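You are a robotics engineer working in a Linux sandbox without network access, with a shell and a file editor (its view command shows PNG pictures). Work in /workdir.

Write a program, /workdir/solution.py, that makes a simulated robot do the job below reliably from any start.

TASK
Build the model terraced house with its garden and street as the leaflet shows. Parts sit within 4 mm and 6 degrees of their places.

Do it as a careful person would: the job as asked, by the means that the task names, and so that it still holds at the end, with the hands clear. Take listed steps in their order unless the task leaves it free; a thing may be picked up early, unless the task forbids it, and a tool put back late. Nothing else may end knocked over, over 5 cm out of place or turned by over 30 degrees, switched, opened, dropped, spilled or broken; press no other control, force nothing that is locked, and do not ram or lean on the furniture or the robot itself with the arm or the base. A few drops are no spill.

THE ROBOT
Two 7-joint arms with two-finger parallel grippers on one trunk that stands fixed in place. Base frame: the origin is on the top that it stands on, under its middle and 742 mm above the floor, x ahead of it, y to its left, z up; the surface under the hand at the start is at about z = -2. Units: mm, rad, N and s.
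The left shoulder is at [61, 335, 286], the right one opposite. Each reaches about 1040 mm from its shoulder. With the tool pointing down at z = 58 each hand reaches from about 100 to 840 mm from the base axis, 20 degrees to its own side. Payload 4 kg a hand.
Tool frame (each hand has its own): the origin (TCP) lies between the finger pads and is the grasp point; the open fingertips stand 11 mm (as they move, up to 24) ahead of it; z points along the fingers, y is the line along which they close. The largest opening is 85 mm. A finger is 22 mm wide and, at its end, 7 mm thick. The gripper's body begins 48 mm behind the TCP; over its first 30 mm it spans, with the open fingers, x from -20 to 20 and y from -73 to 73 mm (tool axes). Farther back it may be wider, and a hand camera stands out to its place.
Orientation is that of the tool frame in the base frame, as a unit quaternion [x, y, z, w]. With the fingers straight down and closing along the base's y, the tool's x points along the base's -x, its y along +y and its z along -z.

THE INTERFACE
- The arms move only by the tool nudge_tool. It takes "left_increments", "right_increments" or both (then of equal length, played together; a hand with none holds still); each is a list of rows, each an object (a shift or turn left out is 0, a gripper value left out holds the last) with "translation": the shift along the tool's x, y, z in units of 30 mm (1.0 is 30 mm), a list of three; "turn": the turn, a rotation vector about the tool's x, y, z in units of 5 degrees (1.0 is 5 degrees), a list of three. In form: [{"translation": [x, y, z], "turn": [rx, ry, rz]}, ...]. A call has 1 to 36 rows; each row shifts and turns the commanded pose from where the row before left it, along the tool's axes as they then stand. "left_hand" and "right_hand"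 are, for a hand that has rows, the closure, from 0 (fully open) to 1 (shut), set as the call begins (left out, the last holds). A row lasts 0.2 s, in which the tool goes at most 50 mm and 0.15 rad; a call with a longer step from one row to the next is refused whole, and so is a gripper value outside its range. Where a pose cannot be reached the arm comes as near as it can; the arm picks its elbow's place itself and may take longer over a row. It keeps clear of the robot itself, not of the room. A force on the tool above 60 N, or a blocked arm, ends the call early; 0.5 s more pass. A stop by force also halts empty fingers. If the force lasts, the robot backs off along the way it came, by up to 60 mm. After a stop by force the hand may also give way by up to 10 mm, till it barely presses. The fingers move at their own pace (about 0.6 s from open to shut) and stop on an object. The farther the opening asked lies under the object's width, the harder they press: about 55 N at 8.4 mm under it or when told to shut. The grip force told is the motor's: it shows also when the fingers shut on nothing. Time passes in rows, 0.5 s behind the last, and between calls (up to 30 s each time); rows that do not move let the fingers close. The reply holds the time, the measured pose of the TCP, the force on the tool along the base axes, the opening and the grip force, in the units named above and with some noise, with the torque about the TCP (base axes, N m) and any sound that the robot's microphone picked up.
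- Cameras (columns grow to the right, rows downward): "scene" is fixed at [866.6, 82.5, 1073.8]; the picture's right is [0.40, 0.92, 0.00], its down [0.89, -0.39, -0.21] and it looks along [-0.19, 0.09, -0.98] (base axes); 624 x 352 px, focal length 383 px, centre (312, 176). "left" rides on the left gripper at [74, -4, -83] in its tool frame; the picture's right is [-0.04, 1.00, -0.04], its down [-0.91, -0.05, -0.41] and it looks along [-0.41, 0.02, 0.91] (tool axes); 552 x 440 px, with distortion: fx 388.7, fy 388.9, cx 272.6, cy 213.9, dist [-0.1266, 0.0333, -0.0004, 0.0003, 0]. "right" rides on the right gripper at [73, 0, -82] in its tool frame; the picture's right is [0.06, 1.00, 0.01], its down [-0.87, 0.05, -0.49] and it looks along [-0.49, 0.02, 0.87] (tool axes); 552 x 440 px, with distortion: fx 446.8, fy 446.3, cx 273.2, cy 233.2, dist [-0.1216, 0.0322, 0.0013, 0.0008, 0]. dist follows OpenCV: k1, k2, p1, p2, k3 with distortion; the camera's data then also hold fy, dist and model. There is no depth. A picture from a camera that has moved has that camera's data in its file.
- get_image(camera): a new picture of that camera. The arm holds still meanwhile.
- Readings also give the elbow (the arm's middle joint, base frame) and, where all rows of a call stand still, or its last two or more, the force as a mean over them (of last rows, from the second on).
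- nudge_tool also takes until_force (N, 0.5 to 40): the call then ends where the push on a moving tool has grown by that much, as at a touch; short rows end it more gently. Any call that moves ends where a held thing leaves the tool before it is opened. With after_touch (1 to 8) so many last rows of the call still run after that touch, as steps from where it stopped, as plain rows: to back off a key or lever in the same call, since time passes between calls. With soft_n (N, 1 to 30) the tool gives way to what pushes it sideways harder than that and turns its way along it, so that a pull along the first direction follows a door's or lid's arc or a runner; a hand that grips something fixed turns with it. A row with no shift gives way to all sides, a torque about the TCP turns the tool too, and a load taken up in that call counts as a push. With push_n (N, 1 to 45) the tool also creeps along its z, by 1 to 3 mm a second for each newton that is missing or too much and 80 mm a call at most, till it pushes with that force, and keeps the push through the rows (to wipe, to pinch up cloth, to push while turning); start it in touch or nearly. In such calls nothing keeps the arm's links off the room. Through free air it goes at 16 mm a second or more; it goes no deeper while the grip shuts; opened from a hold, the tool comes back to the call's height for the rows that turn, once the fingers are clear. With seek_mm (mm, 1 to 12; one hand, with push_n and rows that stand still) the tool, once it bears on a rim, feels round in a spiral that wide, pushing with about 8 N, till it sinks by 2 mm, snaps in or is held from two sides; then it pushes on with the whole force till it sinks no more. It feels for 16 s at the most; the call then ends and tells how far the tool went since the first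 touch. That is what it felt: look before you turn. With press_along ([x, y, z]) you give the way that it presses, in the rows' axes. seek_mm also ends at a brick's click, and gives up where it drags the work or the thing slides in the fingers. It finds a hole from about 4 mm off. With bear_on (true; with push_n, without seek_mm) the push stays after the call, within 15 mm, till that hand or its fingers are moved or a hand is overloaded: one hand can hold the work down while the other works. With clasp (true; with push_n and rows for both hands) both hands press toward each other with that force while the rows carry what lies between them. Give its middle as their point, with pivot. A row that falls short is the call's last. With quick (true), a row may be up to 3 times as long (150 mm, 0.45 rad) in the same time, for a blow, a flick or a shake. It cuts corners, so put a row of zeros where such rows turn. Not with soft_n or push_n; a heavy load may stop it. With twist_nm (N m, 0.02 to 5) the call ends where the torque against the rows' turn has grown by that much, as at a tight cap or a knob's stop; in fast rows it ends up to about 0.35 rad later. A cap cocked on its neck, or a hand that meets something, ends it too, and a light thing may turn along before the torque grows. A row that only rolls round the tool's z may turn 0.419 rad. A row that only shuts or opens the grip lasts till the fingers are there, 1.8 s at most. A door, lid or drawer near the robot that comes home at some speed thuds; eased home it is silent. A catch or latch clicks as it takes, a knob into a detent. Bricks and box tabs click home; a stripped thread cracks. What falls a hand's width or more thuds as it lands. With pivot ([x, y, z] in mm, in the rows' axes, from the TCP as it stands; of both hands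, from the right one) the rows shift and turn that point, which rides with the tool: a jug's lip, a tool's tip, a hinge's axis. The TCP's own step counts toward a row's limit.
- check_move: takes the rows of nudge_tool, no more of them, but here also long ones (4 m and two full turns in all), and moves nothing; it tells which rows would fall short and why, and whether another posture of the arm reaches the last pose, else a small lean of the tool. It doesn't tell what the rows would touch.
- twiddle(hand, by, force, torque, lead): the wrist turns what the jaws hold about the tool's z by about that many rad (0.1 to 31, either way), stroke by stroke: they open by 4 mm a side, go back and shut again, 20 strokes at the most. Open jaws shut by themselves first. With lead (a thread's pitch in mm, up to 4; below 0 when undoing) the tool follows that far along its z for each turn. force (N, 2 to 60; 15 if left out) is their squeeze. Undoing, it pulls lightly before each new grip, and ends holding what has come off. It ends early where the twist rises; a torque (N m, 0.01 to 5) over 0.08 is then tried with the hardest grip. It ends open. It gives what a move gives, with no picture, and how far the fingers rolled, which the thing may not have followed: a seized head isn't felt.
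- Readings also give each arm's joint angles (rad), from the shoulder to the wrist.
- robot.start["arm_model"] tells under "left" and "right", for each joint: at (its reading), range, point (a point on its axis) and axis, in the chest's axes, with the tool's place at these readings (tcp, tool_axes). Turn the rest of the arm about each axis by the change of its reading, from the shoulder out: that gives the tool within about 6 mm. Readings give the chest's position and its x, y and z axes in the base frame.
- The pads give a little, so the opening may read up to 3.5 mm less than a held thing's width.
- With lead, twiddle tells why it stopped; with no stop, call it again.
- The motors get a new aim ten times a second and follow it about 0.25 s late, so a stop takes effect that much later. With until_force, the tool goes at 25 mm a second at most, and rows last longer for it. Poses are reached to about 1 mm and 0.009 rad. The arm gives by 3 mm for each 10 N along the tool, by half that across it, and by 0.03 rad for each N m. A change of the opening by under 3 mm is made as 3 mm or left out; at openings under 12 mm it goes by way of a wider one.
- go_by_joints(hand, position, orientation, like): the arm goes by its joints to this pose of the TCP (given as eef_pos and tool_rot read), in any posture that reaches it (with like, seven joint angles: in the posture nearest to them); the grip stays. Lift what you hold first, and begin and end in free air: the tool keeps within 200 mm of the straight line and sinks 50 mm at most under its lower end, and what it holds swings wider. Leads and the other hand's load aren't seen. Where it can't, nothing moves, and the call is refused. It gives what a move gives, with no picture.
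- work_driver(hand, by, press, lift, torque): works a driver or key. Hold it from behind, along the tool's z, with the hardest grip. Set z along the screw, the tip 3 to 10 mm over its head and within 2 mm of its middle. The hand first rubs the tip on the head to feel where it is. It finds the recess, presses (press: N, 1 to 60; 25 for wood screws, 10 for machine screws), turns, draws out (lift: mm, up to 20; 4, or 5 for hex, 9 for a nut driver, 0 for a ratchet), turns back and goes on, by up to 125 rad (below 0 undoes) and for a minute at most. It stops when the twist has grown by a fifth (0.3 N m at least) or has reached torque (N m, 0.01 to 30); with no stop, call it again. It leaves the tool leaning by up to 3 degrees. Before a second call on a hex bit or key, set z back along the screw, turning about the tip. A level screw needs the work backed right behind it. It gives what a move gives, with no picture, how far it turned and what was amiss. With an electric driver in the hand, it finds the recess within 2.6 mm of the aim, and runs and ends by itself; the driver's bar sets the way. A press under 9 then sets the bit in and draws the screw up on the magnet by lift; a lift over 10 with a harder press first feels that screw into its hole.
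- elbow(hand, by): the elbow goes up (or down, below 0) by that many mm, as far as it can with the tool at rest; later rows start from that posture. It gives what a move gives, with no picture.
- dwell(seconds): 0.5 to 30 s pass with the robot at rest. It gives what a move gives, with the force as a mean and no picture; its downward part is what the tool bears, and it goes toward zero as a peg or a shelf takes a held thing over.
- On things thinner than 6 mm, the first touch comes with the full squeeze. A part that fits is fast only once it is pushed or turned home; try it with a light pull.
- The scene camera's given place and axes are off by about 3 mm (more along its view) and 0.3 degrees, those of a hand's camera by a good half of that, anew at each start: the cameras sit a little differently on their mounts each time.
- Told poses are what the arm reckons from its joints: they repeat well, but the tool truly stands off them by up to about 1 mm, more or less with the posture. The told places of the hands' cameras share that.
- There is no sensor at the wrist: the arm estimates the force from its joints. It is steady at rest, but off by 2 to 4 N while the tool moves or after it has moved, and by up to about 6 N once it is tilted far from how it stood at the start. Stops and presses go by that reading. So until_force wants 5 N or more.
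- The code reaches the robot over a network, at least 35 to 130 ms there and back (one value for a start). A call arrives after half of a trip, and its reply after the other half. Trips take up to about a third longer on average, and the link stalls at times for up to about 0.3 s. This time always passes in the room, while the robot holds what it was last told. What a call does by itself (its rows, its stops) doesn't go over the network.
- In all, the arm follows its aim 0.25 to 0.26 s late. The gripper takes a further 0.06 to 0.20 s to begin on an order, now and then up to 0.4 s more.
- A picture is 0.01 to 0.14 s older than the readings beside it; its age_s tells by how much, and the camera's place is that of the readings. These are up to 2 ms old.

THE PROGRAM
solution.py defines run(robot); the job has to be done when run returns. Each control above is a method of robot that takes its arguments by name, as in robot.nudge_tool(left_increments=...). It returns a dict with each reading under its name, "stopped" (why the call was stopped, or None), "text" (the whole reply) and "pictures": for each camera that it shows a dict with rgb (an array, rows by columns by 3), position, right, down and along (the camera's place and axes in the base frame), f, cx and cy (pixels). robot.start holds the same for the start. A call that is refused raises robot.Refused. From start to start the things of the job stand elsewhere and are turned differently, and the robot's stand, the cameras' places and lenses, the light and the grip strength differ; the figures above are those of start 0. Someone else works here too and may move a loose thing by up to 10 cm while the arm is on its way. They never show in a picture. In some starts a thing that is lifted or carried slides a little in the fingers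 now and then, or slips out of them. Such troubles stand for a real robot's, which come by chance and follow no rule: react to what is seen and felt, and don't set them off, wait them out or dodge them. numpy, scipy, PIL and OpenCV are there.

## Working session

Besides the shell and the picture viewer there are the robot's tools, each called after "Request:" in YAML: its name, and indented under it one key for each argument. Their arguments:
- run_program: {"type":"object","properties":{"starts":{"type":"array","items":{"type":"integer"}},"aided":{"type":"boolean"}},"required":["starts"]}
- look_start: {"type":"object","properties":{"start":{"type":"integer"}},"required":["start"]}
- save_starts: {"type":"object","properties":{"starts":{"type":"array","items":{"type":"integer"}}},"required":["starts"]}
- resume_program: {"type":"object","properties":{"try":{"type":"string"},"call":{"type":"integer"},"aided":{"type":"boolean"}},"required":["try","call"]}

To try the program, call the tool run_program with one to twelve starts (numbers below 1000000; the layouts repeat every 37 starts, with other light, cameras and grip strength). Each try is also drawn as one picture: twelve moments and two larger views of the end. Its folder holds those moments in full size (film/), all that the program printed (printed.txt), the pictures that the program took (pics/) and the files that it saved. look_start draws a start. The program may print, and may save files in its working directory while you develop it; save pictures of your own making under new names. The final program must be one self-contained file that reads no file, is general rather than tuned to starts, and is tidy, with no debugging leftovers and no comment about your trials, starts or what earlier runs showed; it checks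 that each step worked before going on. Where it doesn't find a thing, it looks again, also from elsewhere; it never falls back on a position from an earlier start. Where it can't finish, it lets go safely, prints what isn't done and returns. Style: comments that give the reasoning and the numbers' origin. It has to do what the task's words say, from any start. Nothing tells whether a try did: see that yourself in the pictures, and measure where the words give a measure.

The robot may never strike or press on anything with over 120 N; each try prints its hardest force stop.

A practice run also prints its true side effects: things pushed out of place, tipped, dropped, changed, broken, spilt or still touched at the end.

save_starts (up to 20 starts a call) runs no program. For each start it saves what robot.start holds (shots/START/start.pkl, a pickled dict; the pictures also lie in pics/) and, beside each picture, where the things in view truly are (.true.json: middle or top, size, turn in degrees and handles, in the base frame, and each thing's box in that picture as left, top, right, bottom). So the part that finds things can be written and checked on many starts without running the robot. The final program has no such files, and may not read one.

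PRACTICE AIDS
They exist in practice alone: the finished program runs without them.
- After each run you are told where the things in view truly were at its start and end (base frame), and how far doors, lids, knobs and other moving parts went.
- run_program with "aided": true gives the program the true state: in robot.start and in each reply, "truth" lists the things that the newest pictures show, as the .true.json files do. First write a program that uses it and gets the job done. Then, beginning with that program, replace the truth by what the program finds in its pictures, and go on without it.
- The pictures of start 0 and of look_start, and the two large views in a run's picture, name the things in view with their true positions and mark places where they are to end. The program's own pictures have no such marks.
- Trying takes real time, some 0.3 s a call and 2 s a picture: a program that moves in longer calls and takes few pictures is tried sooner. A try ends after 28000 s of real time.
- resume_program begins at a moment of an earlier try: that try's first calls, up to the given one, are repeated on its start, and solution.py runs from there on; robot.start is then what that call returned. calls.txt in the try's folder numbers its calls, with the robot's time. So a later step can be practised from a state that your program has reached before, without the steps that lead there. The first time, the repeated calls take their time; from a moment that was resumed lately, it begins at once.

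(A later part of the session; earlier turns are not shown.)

```bash
cd /workdir && cat src/04_search.py src/05_arms.py
```

```text
# ---------------------------------------------------------------------------------------------
# Searching: many poses of a shape are compared with the pictures at once
# ---------------------------------------------------------------------------------------------

def tally(shape, trials, view, blur, edges, spots, stress=np.float32(1)):
    """For each trial pose: the sums of edge agreement, edge weight, colour likeness and colour weight
    over those of the given edge samples and spots that face the camera and fall in the picture."""
    local = (inv(view.pose)[:3].astype(np.float32) @ trials.astype(np.float32)).transpose(1, 0, 2)
    eyes = np.column_stack([-np.einsum("inj,in->nj", local[..., :3], local[..., 3]),
                            (local[..., 0] ** 2).sum(0)])
    local = np.ascontiguousarray(local)

    def columns(vectors, last):
        return np.vstack([vectors.T, np.ones(len(vectors)) * last]).astype(np.float32)

    def facing(points, normals):
        return eyes @ columns(normals, -(points * normals).sum(1))

    def project(points):
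        x, y, depth = local @ columns(points, 1)
        near = 1 / np.maximum(depth, 1)
        x, y = x * near, y * near
        u, v = (np.clip(side * np.float32(view.f) + np.float32(middle + 0.5), 0, int(size) - 1).astype(np.int32)
                for side, middle, size in zip((x, y), view.centre, view.size))
        return x, y, near, v * int(view.size[0]) + u

    x, y, near, pixel = project(shape.points[edges])
    first, second = (facing(shape.points[edges], shape.sides[edges, k]) > 0 for k in (0, 1))
    dx, dy, dz = local @ columns(shape.steps[edges], 0)
    dx, dy = dx - x * dz, dy - y * dz
    square, field = dx * dx + dy * dy + 1e-9, view.edges[blur][pixel]
    weight = np.sqrt(square) * near * (view.clear[pixel] & ((first ^ second) | first & shape.sharp[edges]))
    # An edge between two faces in view may well be faint, so the outline counts double.
    weight *= stress + stress * (first ^ second)
    agreement = (field.real * (dx * dx - dy * dy) + field.imag * 2 * dx * dy) / square
    _, _, near, pixel = project(shape.spots[spots])
    area = np.maximum(facing(shape.spots[spots], shape.spot_normals[spots]), 0) * near * near * view.clear[pixel]
    likeness = LIKENESS[shape.spot_colours[spots], view.tones[pixel]]
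    return np.array([(agreement * weight).sum(1), weight.sum(1), (likeness * area).sum(1), area.sum(1)])


def merit(shape, sums, edge_count, spot_count):
    """Edge agreement times colour likeness, from 0 to 1; less for a pose that is barely in view."""
    unseen = 0.04 / 300                                  # as if 4% more samples, 300 mm off, disagreed
    edges = sums[0] / (sums[1] + unseen * edge_count * length(shape.steps[:50]).mean())
    return np.maximum(edges, 0.01) * sums[2] / (sums[3] + unseen * spot_count / 2)


class Match:
    """Judges poses near a thing's present one, by those of its samples that nothing hides there."""

    def __init__(self, thing, views, others, count=150):
        self.shape, self.samples = thing.shape, []
        edges = np.arange(min(len(self.shape.points), 12 * count))
        spots = np.arange(min(len(self.shape.spots), 2 * count))
        self.counts = len(edges), len(spots)
        for view in views:
            eye = apply(inv(thing.pose), view.eye)
            # Faces seen nearly edge-on may turn either way within the search.
            slant = (self.shape.sides[edges] * unit(eye - self.shape.points[edges])[:, None]).sum(2)
            drawn = edges[(slant.max(1) > 0) & (self.shape.sharp[edges] | (slant.min(1) < 0.1))]
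            turned_to = spots[(self.shape.spot_normals[spots] * (eye - self.shape.spots[spots])).sum(1) > 0]
            shown = view.shows(thing, apply(thing.pose, np.vstack([self.shape.points[drawn],
                                                                   self.shape.spots[turned_to]])), others)
            if shown.any():
                drawn, turned_to = drawn[shown[:len(drawn)]], turned_to[shown[len(drawn):]]
                self.samples.append((view, drawn, turned_to, self.stress(thing, view, drawn)))

    @staticmethod
    def stress(thing, view, edges):
        """Any long line matches most of a slender outline, so its few crosswise edges count more."""
        _, normals, lengths = view.edge_lines(apply(thing.pose, thing.shape.points[edges]),
                                              rotate(thing.pose, thing.shape.steps[edges]))
        amounts, ways = np.linalg.eigh(normals.T @ (normals * lengths[:, None]))
        stress = 1 + (normals @ ways[:, 0]) ** 2 * np.clip(0.6 * amounts[1] / (amounts[0] + 1e-6) - 1, 0, 8)
        return (stress * lengths.sum() / (stress @ lengths + 1e-6)).astype(np.float32)

    def sums(self, trials, blur):
        return sum((tally(self.shape, trials, view, blur, *samples) for view, *samples in self.samples),
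                   np.zeros((4, len(trials))))

    def __call__(self, trials, blur=SHARP):
        return merit(self.shape, self.sums(trials, blur), *self.counts)


def likelihood(thing, views, others, blur=SOFT):
    return Match(thing, views, others)(thing.pose[None], blur)[0]


def search(thing, views, others, play, blurs=(SOFT, SOFT, SHARP, SHARP), count=120):
    """Moves a thing to the best of many random poses within the play, closing in round by round."""
    match, random = Match(thing, views, others), np.random.default_rng(0)
    best, spread = np.zeros((1, 7)), 1.0
    for blur in blurs:
        steps = np.vstack([best, best[random.integers(len(best), size=count)]
                           + random.normal(size=(count, 7)) * play.spread * spread])
        changes = poses(steps[:, :3], steps[:, 3:6])
        changes[:, :3, :3] *= 1 + steps[:, 6, None, None]
        trials = play.axes @ changes @ (inv(play.axes) @ thing.pose)
        merits = match(trials, blur)
        order = np.argsort(-merits)
        best, spread = steps[order[:5]], spread * 0.55
    thing.pose = trials[order[0]]
    return merits[order[0]]


def sweep(shape, views, places, attitudes, blur=SOFT, wanted=12, middle_shows=True):
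    """The likeliest poses, three at most for one spot, out of every attitude at every place.

    Places whose middle has none of the shape's colours drop out first. The rest are judged by a
    few samples, the best eighth of them by more, and so on.
    """
    colours = np.unique(shape.spot_colours)
    middles = places + (attitudes[:, :3] @ np.r_[shape.middle, 1]).mean(0)
    pixels = [np.clip(view.project(middles)[0].round().astype(int), 0, view.size - 1) @ (1, view.size[0])
              for view in views]
    covered = np.array([view.clear[pixel] for view, pixel in zip(views, pixels)])
    alike = np.array([LIKENESS[colours[:, None], view.tones[pixel]].max(0) for view, pixel in zip(views, pixels)])
    likely = np.flatnonzero(covered.any(0) & ((alike * covered).sum(0) >= 0.3 * middle_shows * covered.sum(0)))
    place, attitude = np.repeat(likely, len(attitudes)), np.tile(np.arange(len(attitudes)), len(likely))

    def trials(which):
        matrices = attitudes[attitude[which]]
        matrices[:, :3, 3] += places[place[which]]
        return matrices

    # Few samples go further when they are such as can be seen from above.
    up = shape.sides @ attitudes[0, 2, :3]
    edges = np.flatnonzero((up.max(1) > -0.1) & (shape.sharp | (up.min(1) < 0.4)))
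    spots = np.flatnonzero(shape.spot_normals @ attitudes[0, 2, :3] > -0.1)
    smooth = 1 / (0.12 + shape.sharp[edges].mean())      # of a smooth surface's edges few are outline
    for count in (16, 48, 150):
        if count < 150 and len(place) < 150000 / count:
            continue
        some_edges, some_spots = edges[:int(count * smooth)], spots[:count // 2 + 6]
        sums = np.zeros((4, len(place)))
        for view, cover in zip(views, covered):
            seen = np.flatnonzero(cover[place])
            for which in np.array_split(seen, 1 + len(seen) * len(some_edges) // 40000):
                sums[:, which] += tally(shape, trials(which), view, blur, some_edges, some_spots)
        order = np.argsort(-merit(shape, sums, len(some_edges), len(some_spots)))[:max(len(place) // 8, 1500)]
        place, attitude = place[order], attitude[order]
    found, rest = [], trials(slice(None))
    rivals = np.zeros(len(rest))
    while len(rest) and len(found) < wanted:
        found.append(rest[0])
        offsets = apply(inv(rest[0]), rest[:, :3] @ np.r_[shape.middle, 1]) - shape.middle
        apart = length(offsets) + shape.radius * np.abs(rest - rest[0])[:, :3, :3].max((1, 2))
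        rivals += (np.abs(offsets) < shape.high - shape.middle + 6).all(1)
        keep = (apart > 8 + shape.radius / 6) & (rivals < 3)
        rest, rivals = rest[keep], rivals[keep]
    return found


def spun(shape, attitude, span, step):
    """An attitude, set on z = 0 with its middle over the origin, at headings `step` mm apart at its rim."""
    corners = rotate(attitude, shape.corners - shape.middle)
    standing = pose(-corners[:, 2].min() * Z) @ attitude @ pose(-shape.middle)
    count = max(1, round(span * length(corners[:, :2]).max() / step))
    return poses(np.zeros(3), np.outer(np.arange(count) * span / count, Z)) @ standing


def toppled(shape, down):
    """The attitude in which a shape comes to rest once it has fallen toward one of its own directions."""
    planes = Solid(shape.corners, None).planes
    for _ in range(4):
        down = planes[np.argmin(-(planes @ np.r_[shape.middle, 1]) / np.maximum(planes[:, :3] @ down, 1e-6)), :3]
    return pose(turn=Rotation.align_vectors(-Z, down)[0].as_rotvec())


def lattice(half_x, half_y, step):
    return np.array(list(itertools.product(np.arange(-half_x, half_x, step), np.arange(-half_y, half_y, step), [0.0])))


# ---------------------------------------------------------------------------------------------
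# The arms
# ---------------------------------------------------------------------------------------------

class Mishap(Exception):
    """A step has gone wrong; it can be tried again after a fresh look."""


class Slipped(Mishap):
    """The part has left the fingers."""


def line(start, end, step=40.0, laps=0):
    """Poses, a row apart, along a straight line. The tool's z swings the shortest way while the
    tool rolls about it, with `laps` full turns added."""
    axis = np.cross(start[:3, 2], end[:3, 2])
    swing = unit(axis) * np.arctan2(length(axis), start[:3, 2] @ end[:3, 2])
    roll = turn_between(pose(turn=swing) @ start, end) @ end[:3, 2] + 2 * np.pi * laps
    shift = end[:3, 3] - start[:3, 3]
    count = int(np.ceil(max(length(shift) / step, np.hypot(length(swing), roll) / 0.14, 1)))
    shares = np.arange(1, count + 1)[:, None] / count
    path = poses(np.zeros(3), shares * swing) @ start @ poses(np.zeros(3), shares * roll * Z)
    path[:, :3, 3] = start[:3, 3] + shares * shift
    return list(path)


def pointing(position, z_axis, x_hint):
    """The pose with this z axis whose x axis is nearest to the hint."""
    y_axis = unit(np.cross(z_axis, x_hint))
    return frame(position, np.cross(y_axis, unit(z_axis)), y_axis, unit(z_axis))


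class Arm:
    """One arm: its readings, its kinematics, its camera and what it holds."""

    def __init__(self, side, start):
        self.side, told = side, start["arm_model"][side]
        chest = frame(start["chest position"], *start["chest axes"])
        self.zero, self.limits = np.array(told["at"]), np.array(told["range"]).T
        self.points, self.axes = apply(chest, told["point"]), unit(rotate(chest, told["axis"]))
        self.tool = squared(chest @ frame(told["tcp"], *told["tool_axes"]))
        self.shoulder, self.wrist = self.points[1], apply(inv(self.tool), self.points[5])
        bones = length(np.diff(self.points[[1, 3, 5]], axis=0))
        self.span = bones.sum() - 12                     # the elbow stays bent by some 20 degrees
        self.links = [Shape([(turned([(52, -45), (52, bone + 45)], sides=8), "white")], pitch=50) for bone in bones]
        # At rest the elbow is up, the wrist in the middle of its range, the hand high on its own side.
        self.rest = np.array([0.3 * np.sign(self.shoulder[1] * self.axes[0, 2]), 0.3, 0, 1.42, 0, 1.42, 0])
        self.home = self.forward(self.rest)[0]
        self.mount = inv(self.tool) @ View(start["pictures"][side]).pose
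        self.load = None                                 # the part held
        self.grip = self.hold = None                     # its pose in the tool frame: as planned, as measured
        self.read(start)

    def read(self, reply):
        turn = Rotation.from_quat(reply[self.side + "_tool_rot"]).as_rotvec()
        self.pose = pose(reply[self.side + "_eef_pos"], turn)
        self.joints = np.array(reply[self.side + "_joint angles"])
        self.width, self.force = reply[self.side + "_width"], np.array(reply[self.side + "_ft_force"])

    def forward(self, joints):
        """The tool's pose, a point on each joint's axis, and those axes."""
        turns = poses(np.zeros(3), self.axes * (joints - self.zero)[:, None])
        turns[:, :3, 3] = self.points - (turns[:, :3, :3] @ self.points[..., None])[..., 0]
        chain = np.array(list(itertools.accumulate(turns, np.matmul)))
        points, axes = (chain[:, :3, :3] @ np.dstack([self.points, self.axes])).transpose(2, 0, 1)
        return chain[-1] @ self.tool, points + chain[:, :3, 3], axes

    def stretch(self, tools):
        """By how much the wrist would lie beyond the arm's span; negative within it."""
        return length(tools[..., :3, :3] @ self.wrist + tools[..., :3, 3] - self.shoulder) - self.span

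    def follow(self, joints, path):
        """The joint angles along a path, or None where the arm cannot follow it. Like the robot, this
        changes the angles as little as it can."""
        if self.stretch(np.array(path)).max() > 2:
            return None
        postures = []
        for target in path:
            for _ in range(8):
                tool, points, axes = self.forward(joints)
                miss = np.r_[(target - tool)[:3, 3] / 1000, turn_between(tool, target)]
                rates = np.vstack([np.cross(axes, tool[:3, 3] - points).T / 1000, axes.T])
                joints = joints + rates.T @ np.linalg.solve(rates @ rates.T + 1e-5 * np.eye(6), miss)
                if length(miss) < 0.01:
                    break
            if length(miss) >= 0.01 or min((joints - self.limits[0]).min(), (self.limits[1] - joints).min()) < 0.05:
                return None
            postures.append(joints)
        return postures

    def postures(self, tools):
        """The joint angles at these poses when the arm comes to them from rest, or None."""
        for laps in (0, 1, -1):
            path = [self.within_reach(tool) for tool in line(self.home, tools[0], laps=laps)[2::3]] + tools
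            postures = self.follow(self.rest, path)
            if postures:
                return np.array(postures[-len(tools):])
        return None

    def strain(self, tools, things):
        """A cost for how near the joints are to their limits at these poses; infinite if the arm cannot
        get there or would touch a thing with its links."""
        postures = self.postures(tools)
        if postures is None or any(link.gap(things, 25) < 20 for link in self.body(tools[-1], postures[-1])[1:3]):
            return np.inf
        return (max(0.4 - np.minimum(postures - self.limits[0], self.limits[1] - postures).min(), 0) / 0.3) ** 2

    def hand(self, tool=None, width=None):
        return Thing("hand", hand_shape(round(self.width if width is None else width)),
                     self.pose if tool is None else tool)

    def body(self, tool=None, joints=None):
        """The hand, the two long links and the load, now or at another pose."""
        hand = self.hand(tool)
        ends = self.forward(self.joints if joints is None else joints)[1][[1, 3, 5]]
        links = [Thing("link", link, pointing(a, b - a, Y)) for link, a, b in zip(self.links, ends, ends[1:])]
        return [hand, *links] + ([self.load.at(hand.pose @ self.hold)] if self.load else [])

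    def unload(self):
        """Notes that the load is no longer held, and returns it."""
        part, self.load = self.load, None
        part.pose = self.pose @ self.hold
        return part

    def within_reach(self, tool):
        """The pose, drawn level toward the shoulder as far as the arm's span needs."""
        inward = pose(5 * unit((self.shoulder - tool[:3, 3]) * (1, 1, 0)))
        for _ in range(80):
            tool = inward @ tool if self.stretch(tool) > -5 else tool
        return tool

    def trim_camera(self, view):
        """Corrects the camera's told place, which is off by up to 4 mm, by where it sees the pads."""
        # The told axes are a little off too. At rest the hand faces the other way than at the start, and
        # the mean of the two tellings is better than either.
        self.mount[:3, :3] = (pose(turn=turn_between(self.mount, inv(self.pose) @ view.told) / 2) @ self.mount)[:3, :3]
        pads, view.hands, view.pose = Thing("pads", pads_shape(self.width), self.pose), [], self.pose @ self.mount
        search(pads, [view], [], Play([], self.pose, 2, 0), (BROAD, BROAD, SOFT, SOFT, SHARP, SHARP), 300)
        fit([pads], [view], [Play([pads], self.pose, 2, 0)], reaches=(3, 2, 2, 1.5))
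        self.mount = inv(pads.pose) @ view.pose

    def looking(self, eye, target, heading):
        """The tool pose that puts the camera at `eye`, with the target a little above the picture's
        middle (clear of the fingers) and the picture's top toward `heading`."""
        camera = pointing(eye, target - eye, np.cross(target - eye, heading)) @ pose(turn=-4 * DEG * X)
        return camera @ inv(self.mount)


class Rig:
    """Both arms, moving among the things that are known."""

    ROOM = 14.0                                          # mm kept clear on the way

    def __init__(self, robot):
        self.robot, self.things = robot, []
        self.arms = self.left, self.right = Arm("left", robot.start), Arm("right", robot.start)

    def other(self, arm):
        return self.left if arm is self.right else self.right

    def obstacles(self, *but):
        return [thing for thing in self.things if thing not in (*but, self.left.load, self.right.load)]

    def note(self, reply):
        for arm in self.arms:
            arm.read(reply)
        return reply["stopped"]

    def picture(self, arm=None):
        """A new view from an arm's camera, or from the scene camera."""
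        camera = arm.side if arm else "scene"
        view = View(self.robot.get_image(camera=camera)["pictures"][camera])
        if arm:
            view.arm, view.pose = arm, arm.pose @ arm.mount
            view.hands = [arm.hand(), *self.other(arm).body()[:3]]
        else:
            view.hands = [*self.left.body()[:3], *self.right.body()[:3]]
        return view

    def move(self, arm, path, **options):
        """Takes the tool through the poses, a row each. Returns why it stopped early, or None."""
        steps = [inv(a) @ b for a, b in zip([arm.pose, *path], path)]
        rows = [{"translation": (step[:3, 3] / 30).tolist(),
                 "turn": (turn_between(np.eye(4), step) / (5 * DEG)).tolist()} for step in steps]
        for first in range(0, len(rows), 36):
            stopped = self.note(self.robot.nudge_tool(**{arm.side + "_increments": rows[first:first + 36]}, **options))
            if arm.load and (arm.width < 1.5 or "left the tool" in (stopped or "")):
                raise Slipped(f"the {arm.unload().name} has slipped out")
            if stopped:
                return stopped
        return None

    def settle(self, arm, goal):
        """Takes the tool to a pose nearby as exactly as it goes. Short steps land best, but the arm ignores
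        any under a millimetre, so what is left over is made up by way of a pose a little higher."""
        for _ in range(4):
            if near(arm.pose, raised(goal, 0.4 * (arm.pose - goal)[2, 3]), 0.22, 0.2):
                return
            if near(arm.pose, goal, 1.3, 1):
                self.move(arm, [raised(goal, 1.3 + max((arm.pose - goal)[2, 3], 0))])
            self.move(arm, line(arm.pose, goal, 4))

    def set_width(self, arm, width):
        self.move(arm, [arm.pose], **{arm.side + "_hand": float(np.clip(1 - width / WIDEST, 0, 1))})

    def room(self, arm, tool, joints):
        """The narrowest gap, up to ROOM, between an arm, with its load, and the things and the other arm."""
        things, partner, gap = self.obstacles(), self.other(arm).body(), self.ROOM
        for piece in arm.body(tool, joints):
            # The robot's own guard keeps the arms farther apart than they need be.
            gap = piece.gap(partner, piece.gap(things, gap) + 15) - 15
        return gap

    def way_out(self, arm, tool, joints):
        """The nearest pose with room all round that a straight line reaches without closing in on anything."""
        here = self.room(arm, tool, joints)
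        ways = [Z, -tool[:3, 2], *unit(ring(1, 1, sides=8)[1:]), *unit(ring(1, 0.3, sides=8)[1:])]
        for distance, way in itertools.product((0, 15, 30, 55, 90, 140, 200), ways):
            out = pose(distance * way) @ tool
            if (arm.stretch(out) < 0 and self.room(arm, out, joints) >= self.ROOM
                    and all(self.room(arm, step, joints) > min(here, 4) - 0.7 for step in line(tool, out, 7))):
                return out
        return None

    def route(self, arm, goal):
        """A clear path to a pose: slowly out of and into tight spots and, in between, straight or else up,
        across and down, as low as will do."""
        arrival = arm.postures([goal])
        if arrival is None or self.room(arm, goal, arrival[0]) < 1:
            return None
        first, last = self.way_out(arm, arm.pose, arm.joints), self.way_out(arm, goal, arrival[0])
        if first is None or last is None:
            return None
        ways, lowest = [[first, last]], max(first[2, 3], last[2, 3])
        for height, upright in itertools.product(np.arange(lowest, max(lowest + 60, 430), 50), (False, True)):
            ends = [pointing(end[:3, 3], -Z, end[:3, 0]) if upright else end for end in (first, last)]
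            ways.append([arm.within_reach(raised(end, height - end[2, 3])) for end in ends])

        def leg(start, end, step=40, laps=0):
            # The arm follows late and cuts corners, so the path rests for a row at each.
            return line(start, end, step, laps) + [end] if laps or not near(start, end, 0.1, 0.1) else []

        for (up, over), laps in itertools.product(ways, (0, 1, -1)):
            out, across = leg(arm.pose, first, 12), [first] + leg(first, up) + leg(up, over, laps=laps) + leg(over, last, 30)
            path = out + across + leg(last, goal, 10)
            postures = arm.follow(arm.joints, path)
            if postures:
                checks = [(tool, joints) for a, b, joints in zip(across, across[1:], postures[len(out) + 1:])
                          for tool in line(a, b, 14)]
                if all(self.room(arm, tool, joints) > self.ROOM - 2 for tool, joints in checks[::4] + checks):
                    return path
        return None

    def travel(self, arm, goal):
        """Takes the tool to a pose by a clear path. Says whether it got there."""
        path = self.route(arm, goal)
        if not path:
            return False
        # Rows are steps from the pose as read, so errors add up: the last stretch starts from a new reading.
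        far = max([0] + [i for i, tool in enumerate(path[:-1]) if tool is path[i - 1]])
        return not any(self.move(arm, part) for part in (path[:far + 1], path[far + 1:])) and near(arm.pose, goal, 4, 2)

    def straighten(self, arm):
        """Goes to the rest posture by the joints, out of whatever posture the arm is in."""
        self.note(self.robot.go_by_joints(hand=arm.side, position=arm.home[:3, 3].tolist(), like=arm.rest.tolist(),
                                          orientation=Rotation.from_matrix(arm.home[:3, :3]).as_quat().tolist()))

    def park(self, arm):
        """Takes an arm to rest. Its elbow wanders over many moves, and is put back here."""
        parked = near(arm.pose, arm.home, 10, 3) or self.travel(arm, arm.home)
        if parked and np.abs(arm.joints - arm.rest).max() > 0.3:
            self.straighten(arm)
        return parked

    def go(self, arm, goal):
        """Takes the tool to a pose; where there is no way, first the other arm goes to rest, then this one."""
        if not (self.travel(arm, goal) or self.park(self.other(arm)) and self.travel(arm, goal)
                or self.park(arm) and self.travel(arm, goal)):
            dump(self, "route", arm=arm.side, goal=goal)  # DEV
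            raise Mishap(f"there is no clear way for the {arm.side} arm")

    def look_down(self, arm, target, height):
        """A view of a point from above; the camera leans from the robot's side where it has to."""
        outward = unit((target - arm.shoulder) * (1, 1, 0))
        for _ in range(2):
            for back, higher in itertools.product((0, 50, 100, 160, 230), (0, 60, 120)):
                eye = target + (height + higher) * Z - back * outward
                if self.travel(arm, arm.looking(eye, target, X + outward * back / 50)):
                    self.move(arm, [arm.pose])
                    return self.picture(arm)
            self.park(self.other(arm))
        return None
```

```bash
cd /workdir && cat src/06_finder.py src/07_grips.py
```

```text
# ---------------------------------------------------------------------------------------------
# Finding the things
# ---------------------------------------------------------------------------------------------

class Unfinished(Exception):
    """Something stands in the way of the job that the program cannot put right."""


# How many of each part the kit holds, and how well such a part usually matches its model. Large
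# things are looked for first, so that none is taken for a smaller one.
KIT = {"roof": (1, 0.55), "long wall": (4, 0.65), "plain wall": (4, 0.6), "bay window": (1, 0.75),
       "bay roof": (1, 0.65), "railing": (2, 0.55), "pillar box": (1, 0.4), "stack": (1, 0.7), "path": (1, 0.6),
       "tree": (1, 0.45), "lamp": (1, 0.28), "pot": (2, 0.6)}
LONG_WALLS = ("door wall", "yard wall", "window wall", "window wall")
FOUND, SURE = 0.62, 0.85                                 # of the usual match; chance gives up to half


def fallen_attitudes(name):
    """How a part may have fallen. A wall may come to lean at any angle on whatever is beside it."""
    if name.endswith("wall"):
        return [pose(turn=side * angle * DEG * X) for angle in (90, 78, 65, 50, 35, 18)
                for side in ((1, -1) if name in ONE_WAY else (1,))]
    return [toppled(model(name, 1.0), down) for down in ((X,) if name in ROUND else (X, -X, Y, -Y))]


class Table(Rig):
    """The arms and what is known of the things on the table."""

    def __init__(self, robot):
        super().__init__(robot)
        self.scale = 0.96                                # the middle of the kit's sizes, till measured
        self.plot = self.mat = self.leaflet = None
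        self.missing = []                                # kinds of parts that are not found at present
        self.built = {}                                  # each part in its place, and the thing it sits on

    def find_large(self, name, view, middle, half_sides, step):
        """Roughly finds the plot, the mat or the leaflet in the scene camera's view."""
        shape = model(name, 1.0 if name == "leaflet" else self.scale)
        trials = sweep(shape, [view], lattice(*half_sides, step) + middle, spun(shape, np.eye(4), period(name), 1.4 * step),
                       SOFT if step < 10 else BROAD, wanted=8, middle_shows=name == "leaflet")
        found = [Thing(name, shape, where) for where in trials]
        for thing in found:
            play = Play([], thing.pose, (6, 6, 3), (0, 0, 1.5), 0.02 * (name != "leaflet"))
            thing.merit = search(thing, [view], self.things, play, (BROAD, SOFT, SOFT, SHARP, SHARP))
        self.things.append(max(found, key=lambda thing: thing.merit))
        return self.things[-1]

    def lay_out(self, view):
        self.things = []
        self.plot = self.find_large("plot", view, 550 * X, (280, 450), 8)
        beside = self.plot.pose[:3, 3] * (1, 1, 0)
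        self.mat = self.find_large("bare mat", view, beside - MAT_HEIGHT * Z, (160, 300), 12)
        self.leaflet = self.find_large("leaflet", view, beside - 300 * X - MAT_HEIGHT * Z, (220, 450), 12)

    def measure_kit(self, views):
        """Fits the plot, the mat and the leaflet to the hands' views. The plot gives the kit's size."""
        plot, mat, leaflet = self.plot, self.mat, self.leaflet
        rounds = (BROAD, BROAD, SOFT, SOFT, SHARP, SHARP)
        for spread in (1.0, 0.3):
            search(plot, views, [], Play([], plot.pose, 7 * spread, (0, 0, spread), 0.015 * spread), rounds, 250)
        # The pads have fixed where each camera sits; it may yet be turned a little about them.
        mounts = [Play([view for view in views if view.arm is arm], inv(arm.mount), 0, (0.02, 0.02, 0.15), own=True)
                  for arm in self.arms]
        fit([plot], views, [Play([plot], plot.pose, 3, (0, 0, 1), 0.02)]
            + mounts + [Play([view], view.pose, 0.2, 0.02) for view in views], reaches=(3, 2, 2, 1.5))
        for arm, mount in zip(self.arms, mounts):
            arm.mount = arm.mount @ mount.change
        self.scale = round(self.scale * length(plot.pose[:3, 0]), 4)
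        for thing in (plot, mat):
            thing.shape, thing.pose = model(thing.name, self.scale), squared(thing.pose)
        mat.pose[2, 3] = plot.corners[:, 2].min()
        leaflet.pose[2, 3] = mat.corners[:, 2].min()
        for spread in (1.0, 0.3):
            search(mat, views, [plot], Play([], mat.pose, (8 * spread, 8 * spread, 0), (0, 0, spread)), rounds)
            search(leaflet, views, [plot], Play([], leaflet.pose, (15 * spread, 40 * spread, 0), (0, 0, 4 * spread)),
                   rounds, 300)
        mat.name, mat.shape = "mat", model("mat", self.scale)
        mat.pose = max(mat.pose, mat.pose @ pose(turn=np.pi * Z), key=lambda way: likelihood(mat.at(way), views, [plot]))
        search(mat, views, [plot], Play([], mat.pose, (1.5, 1.5, 0), (0, 0, 0.2)))
        self.things.append(Thing("table", Shape([(box(900, 900, (-30, 0)), "wood")], pitch=100), leaflet.pose.copy()))

    def past_rim(self, points):
        """How far points lie outside the mat, seen from above; negative on it."""
        return (np.abs(apply(inv(self.mat.pose), points)) - self.mat.shape.high)[..., :2].max(-1)

    def on_ground(self, points):
        """The points on the mat, or on the table beside it, that lie under these."""
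        points = np.array(points, float)
        points[..., 2] = self.mat.pose[2, 3] - MAT_HEIGHT * self.scale * (self.past_rim(points) > 0)
        return points

    def may_tilt(self, thing):
        """Whether a part has fallen, or hangs so far over the mat's rim that it tips."""
        return (thing.pose[2, 2] < np.cos(3 * DEG)
                or self.past_rim(thing.corners).min() < 1 and self.past_rim(thing.middle) > -2)

    def resting_play(self, thing, mm):
        """The play of a part on the ground."""
        tilts, turn = self.may_tilt(thing), mm / thing.shape.radius / DEG
        return Play([thing], pose(thing.middle), (mm, mm, mm if tilts else 0.4), (turn * tilts, turn * tilts, turn))

    def set_on_ground(self, thing):
        """Puts right what the pictures leave open: a part neither floats nor sinks in."""
        points = apply(thing.pose, thing.shape.cage)
        sunk = (self.on_ground(points) - points)[np.abs(self.past_rim(points)) > 1.5, 2]
        if len(sunk) and (sunk.max() > 0 or not self.may_tilt(thing)):
            thing.pose = raised(thing.pose, sunk.max())

    def candidates(self, name, views, places, attitudes, wanted):
        """Likely poses for a part, best first, that none of the other things has taken."""
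        shape, others, found = model(name, self.scale), self.obstacles(), []
        for other in others:
            local = apply(inv(other.pose), places + 5 * Z)
            inside = ((local > other.shape.low) & (local < other.shape.high)).all(1)
            inside[inside] = other.shape.outside(local[inside]) < -1
            places = places[~inside]
        for attitude in attitudes:
            span = period(name) if attitude[2, 2] > 0.999 else 2 * np.pi
            found += [Thing(name, shape, where) for where in
                      sweep(shape, views, places, spun(shape, attitude, span, 5), wanted=wanted)]
        for thing in found:
            thing.merit = search(thing, self.showing(thing, views), others, self.resting_play(thing, 2), (SOFT,) * 3, 60)
        return sorted(found, key=lambda thing: -thing.merit)

    @staticmethod
    def showing(thing, views, count=5):
        """The nearest views that have a thing in them."""
        views = [view for view in views if view.covers(np.vstack([thing.corners, thing.middle])).any()]
        return sorted(views, key=lambda view: length(view.eye - thing.middle))[:count]

    def judge(self, thing, views, *but):
        """Notes and returns how well a thing matches the views, given what else stands around."""
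        match = Match(thing, self.showing(thing, views), self.obstacles(thing, *but))
        usual = KIT.get(thing.name, KIT["long wall"])[1]
        thing.merit = (match(thing.pose[None], SHARP)[0] + match(thing.pose[None], SOFT)[0]) / 2 / usual
        return thing.merit

    def refine(self, thing, views):
        others, views = self.obstacles(thing), self.showing(thing, views)
        # A long part matches fairly well all along its length, so that way is searched most widely.
        sliding = (thing.shape.high - thing.shape.low) * 0.1 * (np.abs(thing.pose[2, :3]) < 0.3)
        search(thing, views, others, Play([], thing.pose, sliding, 0), (SOFT, SOFT, SHARP), 60)
        search(thing, views, others, self.resting_play(thing, 1.5))
        fit([thing], views, [self.resting_play(thing, 1.5)], others, (3, 2, 2))
        return self.judge(thing, views)

    def free(self, thing, *but):
        return not any(thing.overlaps(other) for other in self.obstacles(*but) if other.name not in ("mat", "table"))

    def best_of(self, found, views):
        """The candidate that matches best once refined. Only those that stand a chance are refined."""
        found = [thing for thing in found if self.free(thing)]
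        best = None
        for thing in sorted(found, key=lambda thing: -thing.merit):
            if best and thing.merit < best.merit - 0.08:
                break
            (self.judge if thing.refined else self.refine)(thing, views)
            thing.refined = True
            if self.free(thing) and not (best and best.merit > thing.merit):
                best = thing
        return best

    def find_parts(self, views, places, fallen):
        """Looks at these places for the parts that are missing: standing or, if allowed, lying or leaning."""
        places = self.on_ground(places)
        for name in [name for name in KIT if name in self.missing]:
            count = self.missing.count(name)
            found, lying = self.candidates(name, views, places, [np.eye(4)], 4 + 7 * count), None
            for _ in range(count):
                best = self.best_of(found + (lying or []), views)
                if fallen and lying is None and not (best and best.merit > SURE):
                    lying = self.candidates(name, views, places, fallen_attitudes(name), 2 + 3 * count)
                    best = self.best_of(found + lying, views)
                log("  find", name, best and (best.middle, best.pose[2, :3], round(best.merit, 2)))
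                if best and best.merit > FOUND:
                    self.set_on_ground(best)
                    self.things.append(best)
                    self.missing.remove(name)

    def tell_walls_apart(self, views):
        """Names the long walls, and finds the door wall's front, by where their panes are."""
        walls = [thing for thing in self.things if thing.name == "long wall"]

        def evidence(wall, name, turn):
            # Against any wall and in any light, a pane's log(blue / red) is higher by 0.3 or more.
            # This is how much of that ratio's variance such panes would explain.
            named, total = Thing(name, model(name, self.scale), wall.pose @ pose(turn=turn * Z)), 0.0
            shape, spots = named.shape, apply(named.pose, named.shape.spots)
            for view in views:
                area = (rotate(named.pose, shape.spot_normals * Y) * unit(view.eye - spots)).sum(1)
                shown = (area > 0.05) & view.shows(named, spots, self.obstacles(wall))
                if shown.sum() > 20:
                    u, v = view.project(spots[shown])[0].round().astype(int).T
                    blue = np.log(view.rgb[v, u] + 10.0) @ (-1, 0, 1)
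                    panes = 0.3 * (shape.spot_colours[shown] == list(COLOURS).index("glass"))
                    total += area[shown].sum() * (blue.var() - (blue - panes).var())
            return total, turn

        readings = [{name: max(evidence(wall, name, turn) for turn in (0, np.pi)) for name in set(LONG_WALLS)}
                    for wall in walls]
        log("walls", [np.array([r[n][0] for n in LONG_WALLS[:3]]) for r in readings])
        unnamed = Counter(LONG_WALLS) - Counter(thing.name for thing in self.things)
        names = max(itertools.permutations(unnamed.elements()),
                    key=lambda names: sum(reading[name][0] for reading, name in zip(readings, names)))
        for wall, reading, name in zip(walls, readings, names):
            wall.name, wall.shape = name, model(name, self.scale)
            wall.pose = wall.pose @ pose(turn=reading[name][1] * Z)

    def look_over(self, wider):
        """Views of the whole mat in three staggered rows, so that no line of sight repeats."""
        views = []
        for arm in (self.right, self.left):
            ways = np.sign(apply(inv(self.mat.pose), arm.shoulder + 2 * Y * arm.shoulder))    # to this arm's corner
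            for x, y in ((430, 160), (260, 170), (90, 150), (130, 0), (300, 20), (450, 10),
                         (410, -130), (240, -120), (70, -135)):
                views.append(self.look_down(arm, apply(self.mat.pose, ways * (x, y, 0) * (1 + wider)), 335 * (1 + wider)))
            self.park(arm)
        return [view for view in views if view]

    def survey(self):
        """Finds the plot, the mat, the leaflet and every part."""
        for arm in (self.right, self.left):
            self.straighten(arm)
            self.set_width(arm, 50)
            arm.trim_camera(self.picture(arm))
            self.set_width(arm, WIDEST)
        for wider in (0, 0.1, 0.2):
            self.lay_out(self.picture())
            views = self.look_over(wider)
            self.measure_kit(views)
            self.missing = [name for name, (count, _) in KIT.items() for _ in range(count)]
            self.find_parts(views, apply(self.mat.pose, lattice(*(self.mat.shape.high[:2] + 100 + 400 * wider), 4)), wider > 0)
            log("survey", self.scale, self.missing, [(t.name, t.pose[:3, 3], round(likelihood(t, views, self.things[:3]), 2)) for t in self.things[:3]])
            if not self.missing:
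                break
        self.tell_walls_apart(views)

    def loose(self):
        return [thing for thing in self.obstacles(*self.built) if thing.name in (*KIT, *LONG_WALLS)]

    def nearer_arm(self, point):
        return min(self.arms, key=lambda arm: length(arm.shoulder - point) + 1000 * bool(arm.load))

    def review(self, arm, part):
        """Looks at a part and its neighbours afresh, and finds again those that have moved."""
        view = self.look_down(arm, self.on_ground(part.middle), 290)
        if not view:
            raise Mishap(f"the {part.name} cannot be looked at")
        gone = []
        for thing in self.loose():
            whole = len(view.outline(thing, self.obstacles())[0]) / len(view.outline(thing, None)[0])
            if whole > (0.4 if thing is part else 0.85):
                trial = thing.at(thing.pose)
                search(trial, [view], self.obstacles(thing), Play([], trial.pose, (1, 1, 0.3), 0), (SOFT, SHARP), 30)
                if self.judge(trial, [view], thing) < 0.75 * FOUND or thing is part and trial.merit < FOUND:
                    gone.append(thing)
                if thing is part or trial.merit < 0.7: log("  review", thing.name, round(whole, 2), round(trial.merit, 2), (trial.pose - thing.pose)[:3, 3], view.n)  # DEV
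        if gone:
            self.find_again(gone)
        return not gone

    def find_again(self, gone):
        """Looks for things round about where they last were, then farther afield."""
        for thing in gone:
            self.things.remove(thing)
            self.missing.append(thing.name if thing.name in KIT else "long wall")
        spots = self.on_ground([thing.middle for thing in gone])
        centre = (spots.min(0) + spots.max(0)) / 2
        for radius in length(spots - centre).max() + np.array([125, 200]):
            targets = centre + ring(radius * 0.55, 0, sides=5)[:-1]
            views = [self.look_down(self.nearer_arm(centre), target, 260 + radius / 2) for target in targets]
            places = lattice(radius, radius, 4)
            self.find_parts([view for view in views if view], centre + places[length(places) < radius], True)
            self.tell_walls_apart([view for view in views if view])
            if not self.missing:
                return
        views = self.look_over(0.1)
        self.find_parts(views, apply(self.mat.pose, lattice(*(self.mat.shape.high[:2] + 160), 4)), True)
        self.tell_walls_apart(views)


# ---------------------------------------------------------------------------------------------
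# Choosing grips
# ---------------------------------------------------------------------------------------------

def wall_pinches(half):
    return [(Y, box(half, 2, (0, WALL_HEIGHT))), (Z, box(half, 2, (0, WALL_HEIGHT)))]


# Where a part can be pinched: the line along which the fingers close, and the block between them.
PINCHES = {
    **{name: wall_pinches(66.4) for name in LONG_WALLS},
    "plain wall": wall_pinches(46.4),
    "roof": [(Y, box(18, 3, (49.5, 62.5)))],
    "bay window": [(X, box(24, (0, 12), (0, 46))), (Y, box(15, 12, (0, 46)))],
    "bay roof": [(X, box(26, (0, 5), (0, 11))), (Y, box(17, (-14, 12), (0, 11)))],
    "path": [(axis, box(13, 21, (0, 10))) for axis in (X, Y)],
    "stack": [(axis, box(11, 20, (0, 24))) for axis in (X, Y)],
    "railing": [(axis, box(34, 6, (0, 11))) for axis in (X, Y)],
    "pot": [(Y, box(3, 7.1, (0, 19)))],
    "pillar box": [(Y, box(3, 10.5, (22, 42)))],
    "tree": [(Y, box(4, 15, (32, 50)))],
    "lamp": [(Y, box(3, 7.5, (70, 84))), (Y, box(2.5, 2.8, (22, 62)))],
}


@lru_cache(maxsize=None)
def grips(name, scale):
    """All grips on a part: the tool's poses in the part's frame, the openings and how poor each is."""
    found, middle = [], model(name, scale).middle
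    for axis, block in PINCHES[name]:
        low, high = block.min(0) * scale, block.max(0) * scale
        width, counts = (high - low) @ axis, np.where(axis, 1, np.ceil(high - low)).astype(int)
        face = low + (high - low) * (np.indices(counts).reshape(3, -1).T + 0.5) / counts    # a point a square mm
        for angle in np.arange(0, 360, 5) * DEG:
            along = rotate(pose(turn=angle * axis), Y if axis[2] else -Z)
            axes = frame((low + high) / 2, np.cross(axis, along), axis, along)
            across, _, deep = apply(inv(axes), face).T
            shares = np.array([0.3] if name in ROUND else [0.15, 0.3, 0.5, 0.7, 0.85, 0.95])
            for aside in (across.max() + PAD_HALF_WIDTH - 3) * np.r_[0, shares, -shares]:
                under = np.abs(across - aside) < PAD_HALF_WIDTH
                first, last = deep[under].min() - 0.5, deep[under].max() + 0.5
                # The tips stop a millimetre short of the face that the part would rest on.
                ground = np.argmax(np.abs(along))
                floor = ((high - low)[ground] / 2 - 1.1 - PAD_HALF_WIDTH * abs(axes[ground, 0])
                         - aside * axes[ground, 0] * np.sign(along[ground])) / abs(along[ground])
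                for tip in {min(floor, first + depth) for depth in (20, 15, 11)} | {min(last, first + 20)}:
                    touched = face[under & (deep < tip)]
                    if len(touched) >= min(len(face) / 4, 50):
                        lever = length((touched.mean(0) - middle)[:2])
                        poor = 60 / len(touched) + (lever / 30) ** 2 + abs(aside) / 200 + 0.12 * (tip > floor - 1)
                        tool = axes @ pose((aside, 0, tip - fingertip(width)))
                        found += [(tool @ pose(turn=roll * Z), width, poor) for roll in (0, np.pi)[:1 + (name in ONE_WAY)]]
    return tuple(np.array(column) for column in zip(*found))


def symmetries(name):
    return poses(np.zeros(3), np.outer(np.arange(0, 2 * np.pi - 0.01, period(name) or 20 * DEG), Z))


def backed(tool, distance):
    return tool @ pose(-distance * Z)


class Stance(NamedTuple):
    """One way to hold a part: the tool's pose, the part's pose in it, and the opening for the approach."""
    cost: float
    tool: np.ndarray = None
    hold: np.ndarray = None
    width: float = 0.0
    opening: float = 0.0


class Access:
    """The ways in which a hand can come to a part at one pose, hold it and lift it by `rise`."""

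    def __init__(self, part, scale, others, rise):
        self.part, self.rise = part, rise
        self.others = [other for other in others if length(other.middle - part.middle) < other.shape.radius + 450]
        self.grips, self.widths, self.poorness = grips(part.name, scale)
        self.tools = part.pose @ symmetries(part.name) @ self.grips[:, None]
        self.rough, self.crowding = lru_cache(None)(self.rough), lru_cache(None)(self.crowding)

    def rough(self, arm):
        """For each grip and each way round, the cost of leaning, stretching and reaching to the other arm's side."""
        lean = np.arccos(np.clip(-self.tools[..., 2, 2], -1, 1)) / DEG
        stretch = np.maximum(arm.stretch(backed(self.tools, 30)), arm.stretch(raised(self.tools, self.rise)))
        across = np.maximum(-self.tools[..., 1, 3] * np.sign(arm.shoulder[1]), 0)
        return np.where((lean < 62) & (stretch < -3),
                        (lean / 50) ** 2 + (np.maximum(stretch + 40, 0) / 60) ** 2 + (across / 300) ** 4, np.inf)

    def crowding(self, grip, way):
        """The cost of the narrowest gap round the hand as it comes and goes, and the opening to come with."""
        tool, width, best = self.tools[grip, way], self.widths[grip], (np.inf, 0.0)
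        shut = Thing("hand", hand_shape(round(width + 1)), tool)
        if shut.gap(self.others, 1) < 0.7 or shut.gap([self.part], 0) < -0.3:
            return best
        lifted = 7.0
        for height in np.arange(5, self.rise, 14):
            lifted = shut.at(raised(tool, height)).gap(self.others, lifted)
        for spare in (16, 8) if lifted > 1.5 else ():
            opening, gap = min(width + spare, WIDEST), lifted
            for distance in (5, 15, 30, 45):
                gap = Thing("hand", hand_shape(round(opening)), backed(tool, distance)).gap(self.others, gap)
            if gap > 1.5:
                best = min(best, (((7 - gap) / 4) ** 2 + (16 - spare) / 50, opening))
        return best

    def stance(self, arm, grip, limit=np.inf):
        """The best way round for this arm and grip, if it costs under the limit."""
        best, rough = Stance(limit), self.rough(arm)[grip]
        for way in np.argsort(rough):
            if rough[way] >= best.cost - 0.03:
                break
            crowding, opening = self.crowding(grip, way)
            if rough[way] + crowding < best.cost:
                tool = self.tools[grip, way]
                cost = rough[way] + crowding + arm.strain([raised(tool, self.rise), tool], self.others)
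                if cost < best.cost:
                    best = Stance(cost, tool, inv(self.grips[grip]), self.widths[grip], opening)
        return best if best.cost < limit else Stance(np.inf)


class Plan(NamedTuple):
    cost: float
    arm: Arm
    stances: list


def best_grip(arms, *accesses, least=np.inf):
    """The arm, and its stances with one grip, that serve all these accesses best; or None."""
    poorness, best = accesses[0].poorness, None
    bounds = np.array([poorness + sum(access.rough(arm).min(1) for access in accesses) for arm in arms])
    for tried, (side, grip) in enumerate(zip(*np.unravel_index(np.argsort(bounds, axis=None), bounds.shape))):
        if bounds[side, grip] >= least - min(0.1 + 0.01 * tried, 0.4):    # good enough
            break
        cost, stances = poorness[grip], []
        for access in accesses:
            stances.append(access.stance(arms[side], grip, least - cost))
            cost += stances[-1].cost
            if cost >= least:
                break
        else:
            best, least = Plan(cost, arms[side], stances), cost
    return best
```

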